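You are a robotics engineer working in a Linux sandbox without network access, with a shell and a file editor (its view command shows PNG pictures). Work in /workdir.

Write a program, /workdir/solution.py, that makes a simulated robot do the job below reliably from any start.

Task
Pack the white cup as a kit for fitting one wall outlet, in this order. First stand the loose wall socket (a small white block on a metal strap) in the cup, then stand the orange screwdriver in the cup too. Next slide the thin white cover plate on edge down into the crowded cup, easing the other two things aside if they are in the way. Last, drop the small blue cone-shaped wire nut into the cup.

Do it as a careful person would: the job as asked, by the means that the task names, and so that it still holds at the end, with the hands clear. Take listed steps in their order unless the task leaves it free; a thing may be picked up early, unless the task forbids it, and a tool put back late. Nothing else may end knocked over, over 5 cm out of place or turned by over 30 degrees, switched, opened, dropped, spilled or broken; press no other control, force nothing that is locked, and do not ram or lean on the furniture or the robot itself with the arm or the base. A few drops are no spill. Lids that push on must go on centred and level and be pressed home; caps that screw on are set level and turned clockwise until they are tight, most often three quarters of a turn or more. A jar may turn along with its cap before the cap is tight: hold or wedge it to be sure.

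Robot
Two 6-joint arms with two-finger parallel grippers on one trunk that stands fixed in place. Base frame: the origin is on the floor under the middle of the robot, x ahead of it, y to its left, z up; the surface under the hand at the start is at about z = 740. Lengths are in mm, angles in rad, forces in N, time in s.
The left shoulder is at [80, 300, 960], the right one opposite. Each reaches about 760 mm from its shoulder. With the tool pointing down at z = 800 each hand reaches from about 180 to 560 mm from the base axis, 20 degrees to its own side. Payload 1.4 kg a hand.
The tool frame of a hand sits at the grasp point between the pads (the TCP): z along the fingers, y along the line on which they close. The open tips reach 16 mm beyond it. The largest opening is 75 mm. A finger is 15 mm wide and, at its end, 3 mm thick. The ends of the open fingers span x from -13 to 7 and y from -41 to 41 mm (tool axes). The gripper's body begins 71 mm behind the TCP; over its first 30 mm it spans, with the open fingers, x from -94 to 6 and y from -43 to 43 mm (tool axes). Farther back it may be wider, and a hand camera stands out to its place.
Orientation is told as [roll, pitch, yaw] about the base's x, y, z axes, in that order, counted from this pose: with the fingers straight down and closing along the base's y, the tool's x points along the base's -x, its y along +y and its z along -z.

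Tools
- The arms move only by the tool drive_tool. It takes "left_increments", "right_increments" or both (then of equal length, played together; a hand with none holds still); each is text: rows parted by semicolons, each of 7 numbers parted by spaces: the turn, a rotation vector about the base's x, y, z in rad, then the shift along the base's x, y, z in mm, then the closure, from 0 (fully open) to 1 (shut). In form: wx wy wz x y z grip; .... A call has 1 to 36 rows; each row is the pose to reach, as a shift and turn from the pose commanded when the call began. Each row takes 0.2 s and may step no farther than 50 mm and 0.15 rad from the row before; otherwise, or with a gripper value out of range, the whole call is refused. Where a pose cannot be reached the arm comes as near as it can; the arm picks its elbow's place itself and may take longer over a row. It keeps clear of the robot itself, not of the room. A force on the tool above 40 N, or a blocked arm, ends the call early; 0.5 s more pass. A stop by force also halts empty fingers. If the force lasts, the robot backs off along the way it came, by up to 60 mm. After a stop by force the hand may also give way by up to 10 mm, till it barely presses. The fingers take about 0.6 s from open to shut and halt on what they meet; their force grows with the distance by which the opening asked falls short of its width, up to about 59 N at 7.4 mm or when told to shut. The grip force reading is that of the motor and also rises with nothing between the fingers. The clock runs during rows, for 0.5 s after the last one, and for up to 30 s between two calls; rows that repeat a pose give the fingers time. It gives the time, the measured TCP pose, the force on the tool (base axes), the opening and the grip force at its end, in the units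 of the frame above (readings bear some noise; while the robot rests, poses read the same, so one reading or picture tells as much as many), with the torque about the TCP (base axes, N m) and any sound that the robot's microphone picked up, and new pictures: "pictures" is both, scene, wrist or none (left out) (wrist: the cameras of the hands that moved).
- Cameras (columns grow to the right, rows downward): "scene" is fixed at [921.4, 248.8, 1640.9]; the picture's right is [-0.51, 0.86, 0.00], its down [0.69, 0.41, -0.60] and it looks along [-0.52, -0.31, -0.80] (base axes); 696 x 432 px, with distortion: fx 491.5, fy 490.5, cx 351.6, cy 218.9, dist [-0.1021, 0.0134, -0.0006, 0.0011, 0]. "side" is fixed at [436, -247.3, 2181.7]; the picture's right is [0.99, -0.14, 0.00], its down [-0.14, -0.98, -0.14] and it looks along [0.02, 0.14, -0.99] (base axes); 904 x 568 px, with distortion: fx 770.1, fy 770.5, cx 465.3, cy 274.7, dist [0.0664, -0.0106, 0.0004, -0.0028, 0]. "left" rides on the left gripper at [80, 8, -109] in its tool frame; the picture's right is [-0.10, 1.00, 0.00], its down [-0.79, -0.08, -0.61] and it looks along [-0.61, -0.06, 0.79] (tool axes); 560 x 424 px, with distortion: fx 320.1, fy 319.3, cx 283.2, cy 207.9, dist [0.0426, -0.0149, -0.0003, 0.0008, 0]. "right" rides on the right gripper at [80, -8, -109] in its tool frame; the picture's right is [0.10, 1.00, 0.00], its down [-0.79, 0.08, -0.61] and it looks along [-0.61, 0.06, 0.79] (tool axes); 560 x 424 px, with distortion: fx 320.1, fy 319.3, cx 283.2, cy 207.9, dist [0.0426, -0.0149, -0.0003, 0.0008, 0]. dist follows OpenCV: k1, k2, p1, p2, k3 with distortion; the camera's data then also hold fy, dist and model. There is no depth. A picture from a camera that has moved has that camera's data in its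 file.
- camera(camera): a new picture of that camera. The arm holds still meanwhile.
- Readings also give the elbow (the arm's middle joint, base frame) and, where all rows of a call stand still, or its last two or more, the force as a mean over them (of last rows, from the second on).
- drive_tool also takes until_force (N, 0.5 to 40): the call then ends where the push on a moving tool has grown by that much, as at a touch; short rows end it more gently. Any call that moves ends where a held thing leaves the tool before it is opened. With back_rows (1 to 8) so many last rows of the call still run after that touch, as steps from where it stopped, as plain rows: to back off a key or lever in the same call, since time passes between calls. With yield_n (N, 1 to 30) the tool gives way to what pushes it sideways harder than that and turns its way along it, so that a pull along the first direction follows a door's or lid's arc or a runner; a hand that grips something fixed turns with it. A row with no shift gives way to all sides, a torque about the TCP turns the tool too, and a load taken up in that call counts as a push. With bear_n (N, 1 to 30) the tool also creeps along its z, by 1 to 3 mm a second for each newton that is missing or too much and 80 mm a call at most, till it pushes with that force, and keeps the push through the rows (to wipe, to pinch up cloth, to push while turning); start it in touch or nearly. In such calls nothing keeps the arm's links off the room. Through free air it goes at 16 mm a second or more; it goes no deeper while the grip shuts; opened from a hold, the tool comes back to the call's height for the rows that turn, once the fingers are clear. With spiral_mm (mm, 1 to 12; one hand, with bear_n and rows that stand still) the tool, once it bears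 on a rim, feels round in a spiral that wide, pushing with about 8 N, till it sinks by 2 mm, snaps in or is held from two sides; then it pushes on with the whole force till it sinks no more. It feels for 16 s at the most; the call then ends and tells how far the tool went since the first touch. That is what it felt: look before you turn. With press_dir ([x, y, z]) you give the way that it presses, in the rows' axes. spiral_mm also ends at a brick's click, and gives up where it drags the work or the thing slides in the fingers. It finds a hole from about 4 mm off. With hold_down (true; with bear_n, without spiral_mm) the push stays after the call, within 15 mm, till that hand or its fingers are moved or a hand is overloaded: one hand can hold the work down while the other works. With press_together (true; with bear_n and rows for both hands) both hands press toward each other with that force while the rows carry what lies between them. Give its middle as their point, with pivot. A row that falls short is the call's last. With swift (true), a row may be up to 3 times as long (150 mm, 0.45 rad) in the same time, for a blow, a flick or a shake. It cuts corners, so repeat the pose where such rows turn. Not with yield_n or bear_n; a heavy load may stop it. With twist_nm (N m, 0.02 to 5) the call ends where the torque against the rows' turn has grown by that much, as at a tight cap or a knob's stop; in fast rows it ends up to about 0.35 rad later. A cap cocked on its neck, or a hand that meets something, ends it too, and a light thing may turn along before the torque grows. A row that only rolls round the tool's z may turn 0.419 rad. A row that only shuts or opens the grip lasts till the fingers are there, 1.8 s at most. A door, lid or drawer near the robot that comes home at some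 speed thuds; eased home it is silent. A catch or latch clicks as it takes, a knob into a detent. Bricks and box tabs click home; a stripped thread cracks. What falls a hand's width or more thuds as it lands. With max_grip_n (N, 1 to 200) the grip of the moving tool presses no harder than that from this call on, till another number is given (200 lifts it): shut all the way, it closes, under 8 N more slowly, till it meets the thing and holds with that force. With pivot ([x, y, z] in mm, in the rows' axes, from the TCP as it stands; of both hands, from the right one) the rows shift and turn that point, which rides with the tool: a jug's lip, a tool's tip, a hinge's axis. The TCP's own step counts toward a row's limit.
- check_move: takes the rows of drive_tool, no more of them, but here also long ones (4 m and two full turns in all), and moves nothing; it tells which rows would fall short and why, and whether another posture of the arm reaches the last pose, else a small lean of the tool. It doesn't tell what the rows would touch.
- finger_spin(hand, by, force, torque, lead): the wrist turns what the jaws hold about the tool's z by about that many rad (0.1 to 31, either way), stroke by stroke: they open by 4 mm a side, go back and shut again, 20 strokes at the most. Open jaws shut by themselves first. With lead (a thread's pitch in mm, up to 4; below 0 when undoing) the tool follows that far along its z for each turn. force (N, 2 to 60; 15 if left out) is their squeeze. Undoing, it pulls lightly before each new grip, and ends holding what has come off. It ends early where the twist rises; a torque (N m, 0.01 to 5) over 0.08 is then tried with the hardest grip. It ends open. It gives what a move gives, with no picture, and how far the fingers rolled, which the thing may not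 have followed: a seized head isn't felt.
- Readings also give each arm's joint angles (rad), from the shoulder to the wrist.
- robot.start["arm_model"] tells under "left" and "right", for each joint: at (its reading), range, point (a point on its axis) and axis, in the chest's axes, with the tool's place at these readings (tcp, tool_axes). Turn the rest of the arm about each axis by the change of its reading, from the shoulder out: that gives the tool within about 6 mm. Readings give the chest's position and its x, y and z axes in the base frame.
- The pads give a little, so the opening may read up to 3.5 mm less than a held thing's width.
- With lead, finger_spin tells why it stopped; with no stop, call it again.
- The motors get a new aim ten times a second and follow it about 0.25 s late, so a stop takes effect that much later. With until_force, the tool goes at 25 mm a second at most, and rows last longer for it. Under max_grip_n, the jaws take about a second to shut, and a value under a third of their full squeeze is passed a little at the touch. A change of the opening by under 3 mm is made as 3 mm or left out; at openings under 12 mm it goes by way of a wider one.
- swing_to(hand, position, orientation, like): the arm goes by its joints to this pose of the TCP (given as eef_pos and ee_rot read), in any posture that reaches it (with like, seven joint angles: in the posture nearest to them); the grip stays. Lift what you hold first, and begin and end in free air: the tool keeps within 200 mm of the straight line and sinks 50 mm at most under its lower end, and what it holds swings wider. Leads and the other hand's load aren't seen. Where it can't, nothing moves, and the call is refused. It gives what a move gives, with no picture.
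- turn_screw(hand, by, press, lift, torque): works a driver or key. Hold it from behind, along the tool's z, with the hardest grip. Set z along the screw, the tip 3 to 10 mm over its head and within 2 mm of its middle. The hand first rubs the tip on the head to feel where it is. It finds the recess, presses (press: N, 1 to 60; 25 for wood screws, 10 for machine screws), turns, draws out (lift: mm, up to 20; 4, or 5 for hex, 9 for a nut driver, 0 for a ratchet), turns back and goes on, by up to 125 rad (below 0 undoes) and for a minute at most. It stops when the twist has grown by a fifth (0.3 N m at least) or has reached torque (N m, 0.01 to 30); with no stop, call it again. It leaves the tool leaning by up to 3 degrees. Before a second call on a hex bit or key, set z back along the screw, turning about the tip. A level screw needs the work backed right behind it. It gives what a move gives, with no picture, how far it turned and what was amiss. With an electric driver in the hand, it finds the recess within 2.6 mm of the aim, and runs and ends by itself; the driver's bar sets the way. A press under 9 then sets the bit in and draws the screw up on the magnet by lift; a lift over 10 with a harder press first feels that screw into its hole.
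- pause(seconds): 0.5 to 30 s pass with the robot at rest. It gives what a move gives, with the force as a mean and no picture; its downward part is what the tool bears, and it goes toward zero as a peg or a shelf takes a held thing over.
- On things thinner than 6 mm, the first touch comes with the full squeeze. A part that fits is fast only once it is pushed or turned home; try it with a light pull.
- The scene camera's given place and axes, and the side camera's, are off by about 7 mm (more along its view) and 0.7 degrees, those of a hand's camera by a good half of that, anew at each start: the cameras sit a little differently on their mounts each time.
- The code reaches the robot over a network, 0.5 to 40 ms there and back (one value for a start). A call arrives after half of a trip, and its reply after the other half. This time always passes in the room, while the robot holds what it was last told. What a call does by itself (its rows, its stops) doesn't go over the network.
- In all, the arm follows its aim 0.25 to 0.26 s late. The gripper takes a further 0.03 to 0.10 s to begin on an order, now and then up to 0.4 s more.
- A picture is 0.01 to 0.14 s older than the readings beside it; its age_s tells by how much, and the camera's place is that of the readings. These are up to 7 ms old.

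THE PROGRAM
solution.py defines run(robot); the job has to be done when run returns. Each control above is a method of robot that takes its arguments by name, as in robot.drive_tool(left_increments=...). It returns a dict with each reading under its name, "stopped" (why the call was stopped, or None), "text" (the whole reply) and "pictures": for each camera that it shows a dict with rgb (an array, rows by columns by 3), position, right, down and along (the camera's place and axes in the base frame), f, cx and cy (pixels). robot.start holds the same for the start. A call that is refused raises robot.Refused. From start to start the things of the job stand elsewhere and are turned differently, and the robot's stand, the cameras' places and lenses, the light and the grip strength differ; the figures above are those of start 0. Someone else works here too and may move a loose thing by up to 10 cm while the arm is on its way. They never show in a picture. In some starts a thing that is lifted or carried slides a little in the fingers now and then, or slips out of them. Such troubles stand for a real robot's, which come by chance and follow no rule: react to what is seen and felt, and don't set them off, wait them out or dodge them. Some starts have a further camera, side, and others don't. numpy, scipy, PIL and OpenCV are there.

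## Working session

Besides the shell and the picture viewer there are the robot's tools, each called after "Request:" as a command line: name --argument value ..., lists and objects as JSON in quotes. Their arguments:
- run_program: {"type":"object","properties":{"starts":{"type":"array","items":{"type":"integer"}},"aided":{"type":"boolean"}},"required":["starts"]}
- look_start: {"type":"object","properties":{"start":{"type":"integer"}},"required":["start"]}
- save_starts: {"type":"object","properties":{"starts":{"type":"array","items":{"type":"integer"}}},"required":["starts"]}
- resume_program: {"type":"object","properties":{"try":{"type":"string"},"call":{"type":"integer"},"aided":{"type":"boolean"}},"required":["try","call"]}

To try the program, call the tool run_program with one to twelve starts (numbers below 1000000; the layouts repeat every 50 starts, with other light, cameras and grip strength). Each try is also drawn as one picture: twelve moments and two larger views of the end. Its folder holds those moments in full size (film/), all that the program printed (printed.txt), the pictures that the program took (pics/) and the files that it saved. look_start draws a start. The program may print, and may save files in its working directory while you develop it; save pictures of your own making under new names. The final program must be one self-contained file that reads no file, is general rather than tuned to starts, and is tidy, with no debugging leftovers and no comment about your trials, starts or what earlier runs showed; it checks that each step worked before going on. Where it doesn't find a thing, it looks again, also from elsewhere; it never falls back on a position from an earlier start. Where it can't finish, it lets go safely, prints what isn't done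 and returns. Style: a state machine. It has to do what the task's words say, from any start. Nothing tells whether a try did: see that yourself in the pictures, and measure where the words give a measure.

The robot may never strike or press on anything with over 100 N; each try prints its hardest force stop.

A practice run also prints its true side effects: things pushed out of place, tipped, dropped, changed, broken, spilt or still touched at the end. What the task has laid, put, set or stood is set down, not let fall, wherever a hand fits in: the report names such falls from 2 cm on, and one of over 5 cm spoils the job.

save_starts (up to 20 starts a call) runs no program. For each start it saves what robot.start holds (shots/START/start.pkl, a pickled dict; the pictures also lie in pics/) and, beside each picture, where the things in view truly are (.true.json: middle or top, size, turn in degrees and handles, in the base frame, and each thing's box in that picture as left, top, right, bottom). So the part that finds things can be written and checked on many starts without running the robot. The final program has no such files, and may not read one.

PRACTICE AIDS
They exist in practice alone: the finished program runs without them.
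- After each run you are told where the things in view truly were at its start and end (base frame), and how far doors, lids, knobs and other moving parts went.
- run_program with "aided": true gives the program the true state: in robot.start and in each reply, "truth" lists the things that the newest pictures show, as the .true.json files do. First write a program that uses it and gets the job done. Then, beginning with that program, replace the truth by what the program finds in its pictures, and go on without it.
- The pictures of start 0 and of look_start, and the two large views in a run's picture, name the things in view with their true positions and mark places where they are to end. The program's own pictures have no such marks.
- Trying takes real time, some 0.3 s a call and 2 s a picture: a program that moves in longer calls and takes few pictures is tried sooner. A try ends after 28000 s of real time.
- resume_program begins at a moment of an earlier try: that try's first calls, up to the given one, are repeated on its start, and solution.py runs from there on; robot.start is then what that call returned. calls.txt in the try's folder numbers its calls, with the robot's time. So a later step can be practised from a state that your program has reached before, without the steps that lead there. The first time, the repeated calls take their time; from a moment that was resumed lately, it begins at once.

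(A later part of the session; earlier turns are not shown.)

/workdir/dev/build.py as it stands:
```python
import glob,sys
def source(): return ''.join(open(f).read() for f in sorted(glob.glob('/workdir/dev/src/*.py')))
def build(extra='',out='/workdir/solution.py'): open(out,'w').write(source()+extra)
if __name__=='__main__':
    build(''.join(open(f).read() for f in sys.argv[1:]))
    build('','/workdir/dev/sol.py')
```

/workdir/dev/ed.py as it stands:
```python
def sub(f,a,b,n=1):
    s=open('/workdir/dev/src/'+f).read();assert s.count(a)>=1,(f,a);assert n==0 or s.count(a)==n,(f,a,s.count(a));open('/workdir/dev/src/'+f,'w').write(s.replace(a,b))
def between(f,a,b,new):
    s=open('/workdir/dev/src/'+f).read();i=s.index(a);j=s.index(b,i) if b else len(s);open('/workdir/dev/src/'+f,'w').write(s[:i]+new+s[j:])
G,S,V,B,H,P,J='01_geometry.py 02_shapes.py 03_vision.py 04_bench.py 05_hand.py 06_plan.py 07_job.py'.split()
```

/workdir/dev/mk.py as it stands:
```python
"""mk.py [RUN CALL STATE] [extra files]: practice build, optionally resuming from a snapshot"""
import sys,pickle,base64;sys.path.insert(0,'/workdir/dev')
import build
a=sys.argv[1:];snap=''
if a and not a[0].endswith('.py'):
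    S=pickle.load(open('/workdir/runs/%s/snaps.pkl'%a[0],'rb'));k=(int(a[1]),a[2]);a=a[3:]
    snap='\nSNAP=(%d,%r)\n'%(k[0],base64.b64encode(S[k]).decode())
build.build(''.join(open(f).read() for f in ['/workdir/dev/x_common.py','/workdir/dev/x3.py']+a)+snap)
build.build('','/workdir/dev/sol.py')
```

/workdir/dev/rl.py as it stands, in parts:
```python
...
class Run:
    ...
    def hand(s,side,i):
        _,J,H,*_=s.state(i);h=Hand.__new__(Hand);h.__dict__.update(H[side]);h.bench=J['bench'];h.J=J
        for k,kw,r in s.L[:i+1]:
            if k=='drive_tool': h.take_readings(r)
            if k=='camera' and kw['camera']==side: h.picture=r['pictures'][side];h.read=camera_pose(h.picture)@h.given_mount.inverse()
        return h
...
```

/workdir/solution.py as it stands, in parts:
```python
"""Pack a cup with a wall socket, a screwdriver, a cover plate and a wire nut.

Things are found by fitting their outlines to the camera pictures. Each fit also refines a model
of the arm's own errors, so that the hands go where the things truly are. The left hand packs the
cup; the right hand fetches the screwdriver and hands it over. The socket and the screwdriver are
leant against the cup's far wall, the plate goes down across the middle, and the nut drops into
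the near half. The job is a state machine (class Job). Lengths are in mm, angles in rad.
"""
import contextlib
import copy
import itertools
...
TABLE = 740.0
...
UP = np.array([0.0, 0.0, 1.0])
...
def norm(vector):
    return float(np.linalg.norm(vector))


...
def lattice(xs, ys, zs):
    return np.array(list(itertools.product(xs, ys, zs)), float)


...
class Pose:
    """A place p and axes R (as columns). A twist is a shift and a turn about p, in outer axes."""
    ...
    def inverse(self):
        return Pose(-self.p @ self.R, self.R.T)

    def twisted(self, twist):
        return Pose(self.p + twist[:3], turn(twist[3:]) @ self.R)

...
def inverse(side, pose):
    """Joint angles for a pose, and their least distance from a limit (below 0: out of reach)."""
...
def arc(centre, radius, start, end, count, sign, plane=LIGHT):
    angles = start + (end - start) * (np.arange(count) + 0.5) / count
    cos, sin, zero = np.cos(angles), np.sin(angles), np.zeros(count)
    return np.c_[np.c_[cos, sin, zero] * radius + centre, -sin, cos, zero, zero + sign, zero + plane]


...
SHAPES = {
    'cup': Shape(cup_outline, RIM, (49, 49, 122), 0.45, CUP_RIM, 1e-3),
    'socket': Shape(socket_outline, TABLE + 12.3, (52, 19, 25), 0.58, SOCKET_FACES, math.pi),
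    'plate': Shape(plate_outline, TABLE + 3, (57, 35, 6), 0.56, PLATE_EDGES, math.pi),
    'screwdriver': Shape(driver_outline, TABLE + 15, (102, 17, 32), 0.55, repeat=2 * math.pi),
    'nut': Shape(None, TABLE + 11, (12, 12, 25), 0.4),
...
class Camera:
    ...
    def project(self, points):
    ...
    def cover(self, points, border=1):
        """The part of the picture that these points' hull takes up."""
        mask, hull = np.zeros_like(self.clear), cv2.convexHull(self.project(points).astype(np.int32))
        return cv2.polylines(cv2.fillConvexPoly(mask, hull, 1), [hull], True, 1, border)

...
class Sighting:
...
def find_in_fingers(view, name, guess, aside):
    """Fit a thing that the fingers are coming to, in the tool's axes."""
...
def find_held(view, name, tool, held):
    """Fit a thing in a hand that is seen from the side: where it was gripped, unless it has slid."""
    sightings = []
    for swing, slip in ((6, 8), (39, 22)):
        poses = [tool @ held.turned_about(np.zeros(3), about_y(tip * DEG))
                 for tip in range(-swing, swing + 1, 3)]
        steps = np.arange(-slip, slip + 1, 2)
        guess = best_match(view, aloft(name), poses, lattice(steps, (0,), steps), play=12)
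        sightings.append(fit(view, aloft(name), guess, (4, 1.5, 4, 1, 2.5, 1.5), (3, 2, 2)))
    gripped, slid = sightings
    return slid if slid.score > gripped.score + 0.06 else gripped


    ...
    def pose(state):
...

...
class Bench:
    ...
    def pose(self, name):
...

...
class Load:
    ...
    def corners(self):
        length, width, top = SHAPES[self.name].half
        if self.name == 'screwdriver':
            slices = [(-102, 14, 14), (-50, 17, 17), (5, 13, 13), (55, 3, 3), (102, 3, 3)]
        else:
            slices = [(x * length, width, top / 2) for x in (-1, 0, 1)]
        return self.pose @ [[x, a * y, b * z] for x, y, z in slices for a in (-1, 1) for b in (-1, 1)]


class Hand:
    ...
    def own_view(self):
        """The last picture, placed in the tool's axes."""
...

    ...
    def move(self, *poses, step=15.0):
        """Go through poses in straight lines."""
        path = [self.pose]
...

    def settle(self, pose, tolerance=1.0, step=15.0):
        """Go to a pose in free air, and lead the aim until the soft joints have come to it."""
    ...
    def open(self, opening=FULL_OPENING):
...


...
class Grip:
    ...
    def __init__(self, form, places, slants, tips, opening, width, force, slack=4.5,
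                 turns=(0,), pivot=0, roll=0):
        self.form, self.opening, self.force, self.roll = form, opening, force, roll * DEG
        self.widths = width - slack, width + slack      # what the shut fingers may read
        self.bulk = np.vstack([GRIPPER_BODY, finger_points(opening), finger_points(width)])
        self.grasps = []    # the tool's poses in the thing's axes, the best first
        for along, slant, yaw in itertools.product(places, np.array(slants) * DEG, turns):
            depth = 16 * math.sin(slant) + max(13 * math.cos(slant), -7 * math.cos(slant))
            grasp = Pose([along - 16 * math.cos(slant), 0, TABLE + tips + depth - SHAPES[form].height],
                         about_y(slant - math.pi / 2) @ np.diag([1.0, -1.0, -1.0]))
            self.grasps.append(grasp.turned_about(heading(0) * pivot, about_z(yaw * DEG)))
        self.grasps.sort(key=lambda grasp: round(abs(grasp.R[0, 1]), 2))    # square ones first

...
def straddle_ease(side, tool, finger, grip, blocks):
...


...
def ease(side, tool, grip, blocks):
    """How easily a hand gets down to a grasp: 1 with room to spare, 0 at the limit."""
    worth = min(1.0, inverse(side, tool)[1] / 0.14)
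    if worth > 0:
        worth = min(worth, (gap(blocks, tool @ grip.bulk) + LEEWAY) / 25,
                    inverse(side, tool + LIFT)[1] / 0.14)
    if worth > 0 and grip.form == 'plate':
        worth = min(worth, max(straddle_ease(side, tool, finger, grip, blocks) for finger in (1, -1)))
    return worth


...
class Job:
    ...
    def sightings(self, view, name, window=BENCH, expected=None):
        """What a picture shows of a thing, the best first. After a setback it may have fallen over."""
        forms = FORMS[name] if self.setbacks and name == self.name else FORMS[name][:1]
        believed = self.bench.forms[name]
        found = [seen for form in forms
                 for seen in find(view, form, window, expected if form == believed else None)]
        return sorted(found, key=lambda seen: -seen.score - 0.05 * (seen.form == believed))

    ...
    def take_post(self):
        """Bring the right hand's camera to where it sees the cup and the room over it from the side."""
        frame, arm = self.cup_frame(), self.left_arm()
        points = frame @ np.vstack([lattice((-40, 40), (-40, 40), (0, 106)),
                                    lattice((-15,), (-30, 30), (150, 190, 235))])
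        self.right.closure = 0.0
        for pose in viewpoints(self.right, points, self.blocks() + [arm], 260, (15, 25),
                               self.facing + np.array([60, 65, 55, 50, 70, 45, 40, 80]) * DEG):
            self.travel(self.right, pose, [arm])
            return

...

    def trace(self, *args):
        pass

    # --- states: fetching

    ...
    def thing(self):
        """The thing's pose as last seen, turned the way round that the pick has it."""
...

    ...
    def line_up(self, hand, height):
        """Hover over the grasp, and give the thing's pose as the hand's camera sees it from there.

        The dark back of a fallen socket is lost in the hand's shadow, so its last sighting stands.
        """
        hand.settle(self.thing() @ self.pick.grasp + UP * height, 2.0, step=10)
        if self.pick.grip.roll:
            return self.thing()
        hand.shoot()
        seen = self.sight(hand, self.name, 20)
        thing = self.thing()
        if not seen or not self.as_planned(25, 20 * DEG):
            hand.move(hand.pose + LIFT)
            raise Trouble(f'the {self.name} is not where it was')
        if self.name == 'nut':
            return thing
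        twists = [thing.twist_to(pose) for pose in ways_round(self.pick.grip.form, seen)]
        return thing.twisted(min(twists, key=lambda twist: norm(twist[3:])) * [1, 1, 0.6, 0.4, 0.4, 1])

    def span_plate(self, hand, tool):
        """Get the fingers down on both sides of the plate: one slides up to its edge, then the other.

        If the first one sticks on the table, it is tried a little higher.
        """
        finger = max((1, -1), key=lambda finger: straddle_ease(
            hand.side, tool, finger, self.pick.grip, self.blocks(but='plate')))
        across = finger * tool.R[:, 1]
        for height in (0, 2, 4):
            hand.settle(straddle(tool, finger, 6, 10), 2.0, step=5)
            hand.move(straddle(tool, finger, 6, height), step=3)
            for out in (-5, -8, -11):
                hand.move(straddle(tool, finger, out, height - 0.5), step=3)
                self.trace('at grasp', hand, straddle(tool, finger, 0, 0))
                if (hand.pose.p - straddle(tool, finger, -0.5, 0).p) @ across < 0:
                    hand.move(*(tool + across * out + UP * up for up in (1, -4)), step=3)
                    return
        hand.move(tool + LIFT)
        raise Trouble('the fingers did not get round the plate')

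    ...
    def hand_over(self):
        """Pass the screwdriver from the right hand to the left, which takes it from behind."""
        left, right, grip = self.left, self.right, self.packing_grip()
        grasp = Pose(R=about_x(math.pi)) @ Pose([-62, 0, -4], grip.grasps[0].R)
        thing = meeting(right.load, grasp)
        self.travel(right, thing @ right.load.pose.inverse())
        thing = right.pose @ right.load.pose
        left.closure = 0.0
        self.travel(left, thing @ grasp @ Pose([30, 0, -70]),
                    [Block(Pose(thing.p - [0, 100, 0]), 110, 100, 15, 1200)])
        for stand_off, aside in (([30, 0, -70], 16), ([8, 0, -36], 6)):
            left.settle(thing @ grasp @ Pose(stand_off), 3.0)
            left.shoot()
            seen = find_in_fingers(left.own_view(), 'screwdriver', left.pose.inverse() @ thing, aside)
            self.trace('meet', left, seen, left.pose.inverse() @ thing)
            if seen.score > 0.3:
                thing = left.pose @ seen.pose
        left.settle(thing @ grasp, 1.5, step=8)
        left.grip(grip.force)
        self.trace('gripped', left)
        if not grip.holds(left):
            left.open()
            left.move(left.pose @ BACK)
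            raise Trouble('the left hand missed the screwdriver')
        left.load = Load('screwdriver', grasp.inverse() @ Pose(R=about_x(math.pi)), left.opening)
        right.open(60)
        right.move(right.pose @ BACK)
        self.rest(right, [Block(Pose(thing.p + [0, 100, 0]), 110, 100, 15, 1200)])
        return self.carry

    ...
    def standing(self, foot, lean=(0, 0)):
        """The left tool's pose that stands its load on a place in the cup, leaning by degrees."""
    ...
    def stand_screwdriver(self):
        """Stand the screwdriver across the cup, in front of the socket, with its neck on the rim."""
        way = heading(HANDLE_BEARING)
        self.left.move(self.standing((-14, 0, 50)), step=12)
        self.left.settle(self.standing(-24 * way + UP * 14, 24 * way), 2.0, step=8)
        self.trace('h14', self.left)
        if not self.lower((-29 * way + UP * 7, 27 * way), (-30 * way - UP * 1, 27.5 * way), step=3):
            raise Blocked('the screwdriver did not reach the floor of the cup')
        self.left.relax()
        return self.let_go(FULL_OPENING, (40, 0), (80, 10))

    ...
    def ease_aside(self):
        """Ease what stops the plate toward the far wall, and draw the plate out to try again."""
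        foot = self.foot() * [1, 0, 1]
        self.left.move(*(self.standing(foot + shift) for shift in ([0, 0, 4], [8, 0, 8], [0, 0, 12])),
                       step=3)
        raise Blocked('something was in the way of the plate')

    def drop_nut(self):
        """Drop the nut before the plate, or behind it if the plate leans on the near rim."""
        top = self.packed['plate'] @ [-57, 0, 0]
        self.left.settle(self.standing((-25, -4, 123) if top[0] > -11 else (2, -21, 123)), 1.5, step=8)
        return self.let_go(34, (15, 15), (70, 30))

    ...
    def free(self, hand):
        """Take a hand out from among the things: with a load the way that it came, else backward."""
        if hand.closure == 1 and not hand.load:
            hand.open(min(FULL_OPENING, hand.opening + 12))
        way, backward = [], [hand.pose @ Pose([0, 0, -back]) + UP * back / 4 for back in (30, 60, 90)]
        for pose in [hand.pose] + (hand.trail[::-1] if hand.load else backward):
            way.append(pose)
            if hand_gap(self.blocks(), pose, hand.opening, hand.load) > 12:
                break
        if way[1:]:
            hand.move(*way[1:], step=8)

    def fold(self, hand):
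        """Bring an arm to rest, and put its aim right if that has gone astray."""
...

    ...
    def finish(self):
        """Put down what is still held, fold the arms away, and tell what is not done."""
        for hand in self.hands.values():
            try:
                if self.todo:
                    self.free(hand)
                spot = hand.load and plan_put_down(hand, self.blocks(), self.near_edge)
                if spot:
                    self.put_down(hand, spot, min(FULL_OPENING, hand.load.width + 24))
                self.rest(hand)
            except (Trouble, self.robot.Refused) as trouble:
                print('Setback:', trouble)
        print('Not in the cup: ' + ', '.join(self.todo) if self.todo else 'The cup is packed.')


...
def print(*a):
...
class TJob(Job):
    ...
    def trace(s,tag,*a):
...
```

```bash
cd /workdir; python3 - <<'E'
exec(open('dev/ed.py').read())
between(G,'"""Pack a cup','import contextlib','''"""Pack a cup with a wall socket, a screwdriver, a cover plate and a wire nut.

Things are found by fitting their outlines to the camera pictures. Each fit also refines a model of
the arms' own errors, so that the hands go where the things truly are. The left hand packs the cup
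while the right hand's camera checks its load from the side. A thing that the left hand can't take
as it lies is first handed over, or shifted on the table. The socket stands against the cup's far
wall, the screwdriver leans across in front of it, the plate goes down before both, and the nut
drops in last. The job is a state machine (class Job). Lengths are in mm, angles in rad.
"""
''')
sub(S,'''    return np.c_[np.c_[cos, sin, zero] * radius + centre, -sin, cos, zero, zero + sign, zero + plane]
''','''    points = np.c_[cos, sin, zero] * radius + centre
    return np.c_[points, -sin, cos, zero, zero + sign, zero + plane]
''')
sub(V,'''        mask, hull = np.zeros_like(self.clear), cv2.convexHull(self.project(points).astype(np.int32))
''','''        mask = np.zeros_like(self.clear)
        hull = cv2.convexHull(self.project(points).astype(np.int32))
''')
sub(V,'"""Fit a thing in a hand that is seen from the side: where it was gripped, unless it has slid."""','"""Fit a held thing that is seen from the side: as it was gripped, unless it has slid."""')
sub(H,'''        return self.pose @ [[x, a * y, b * z] for x, y, z in slices for a in (-1, 1) for b in (-1, 1)]
''','''        return self.pose @ np.vstack([lattice((x,), (-y, y), (-z, z)) for x, y, z in slices])
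''')
sub(P,'''            grasp = Pose([along - 16 * math.cos(slant), 0, TABLE + tips + depth - SHAPES[form].height],
''','''            height = TABLE + tips + depth - SHAPES[form].height
            grasp = Pose([along - 16 * math.cos(slant), 0, height],
''')
sub(P,'''        worth = min(worth, max(straddle_ease(side, tool, finger, grip, blocks) for finger in (1, -1)))
''','''        worth = min(worth, max(straddle_ease(side, tool, finger, grip, blocks)
                               for finger in (1, -1)))
''')
sub(J,'"""What a picture shows of a thing, the best first. After a setback it may have fallen over."""','"""What a picture shows of a thing, best first. After a setback it may have fallen over."""')
sub(J,'''"""Bring the right hand's camera to where it sees the cup and the room over it from the side."""''','''"""Bring the right hand's camera to where it sees the cup and what is over it, sidelong."""''')
sub(J,'''        return thing.twisted(min(twists, key=lambda twist: norm(twist[3:])) * [1, 1, 0.6, 0.4, 0.4, 1])
''','''        nearest = min(twists, key=lambda twist: norm(twist[3:]))
        return thing.twisted(nearest * [1, 1, 0.6, 0.4, 0.4, 1])
''')
sub(J,'"""Get the fingers down on both sides of the plate: one slides up to its edge, then the other.','"""Get the fingers down beside the plate: one slides up to its edge, then the other sinks.')
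sub(J,'''            seen = find_in_fingers(left.own_view(), 'screwdriver', left.pose.inverse() @ thing, aside)
''','''            guess = left.pose.inverse() @ thing
            seen = find_in_fingers(left.own_view(), 'screwdriver', guess, aside)
''')
sub(J,'"""Stand the screwdriver across the cup, in front of the socket, with its neck on the rim."""','"""Stand the screwdriver across the cup, before the socket, with its neck on the rim."""')
sub(J,'''        self.left.move(*(self.standing(foot + shift) for shift in ([0, 0, 4], [8, 0, 8], [0, 0, 12])),
                       step=3)
''','''        shifts = [0, 0, 4], [8, 0, 8], [0, 0, 12]
        self.left.move(*(self.standing(foot + shift) for shift in shifts), step=3)
''')
sub(J,'''        self.left.settle(self.standing((-25, -4, 123) if top[0] > -11 else (2, -21, 123)), 1.5, step=8)
''','''        place = (-25, -4, 123) if top[0] > -11 else (2, -21, 123)
        self.left.settle(self.standing(place), 1.5, step=8)
''')
sub(J,'"""Take a hand out from among the things: with a load the way that it came, else backward."""','"""Take a hand out from among the things: with a load the way it came, else backward."""')
sub(J,'''        way, backward = [], [hand.pose @ Pose([0, 0, -back]) + UP * back / 4 for back in (30, 60, 90)]
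''','''        backward = [hand.pose @ Pose([0, 0, -back]) + UP * back / 4 for back in (30, 60, 90)]
        way = []
''')
sub(J,'''                if self.todo:
                    self.free(hand)
''','''                if self.todo:
                    self.fold(hand)
''')
E
cat > dev/final.py <<'E'
"""final build: the sources without their trace hooks"""
import sys,re,ast,collections;sys.path.insert(0,'/workdir/dev')
import build
s=build.source().replace("    def trace(self, *args):\n        pass\n\n","")
s=re.sub(r"(?m)^ +self\.trace\(.*\n","",s)
assert 'trace' not in s
t=ast.parse(s);open(sys.argv[1] if sys.argv[1:] else '/workdir/solution.py','w').write(s)
print(len(s.split('\n')),'lines; long:',[i+1 for i,l in enumerate(s.split('\n')) if len(l)>100])
words=collections.Counter(re.findall(r'\w+',s));names=set()
for n in ast.walk(t):
    if isinstance(n,(ast.FunctionDef,ast.ClassDef)): names.add(n.name)
    if isinstance(n,ast.Name) and isinstance(n.ctx,ast.Store): names.add(n.id)
    if isinstance(n,ast.Attribute) and isinstance(n.ctx,ast.Store): names.add(n.attr)
print('named once:',[n for n in names if words[n]==1])
for f in ast.walk(t):
    if isinstance(f,ast.FunctionDef):
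        st={n.id for n in ast.walk(f) if isinstance(n,ast.Name) and isinstance(n.ctx,ast.Store)}|{a.arg for a in f.args.args}
        ld={n.id for n in ast.walk(f) if isinstance(n,ast.Name) and isinstance(n.ctx,ast.Load)}
        u=st-ld-{'_','self'}
        if u: print(f.name,'unused',u)
E
python3 dev/final.py /tmp/final.py; python3 dev/mk.py
```

```text
2094 lines; long: []
named once: ['__matmul__', '__sub__', '__add__']
plate_outline unused {'eye'}
socket_outline unused {'eye'}
```

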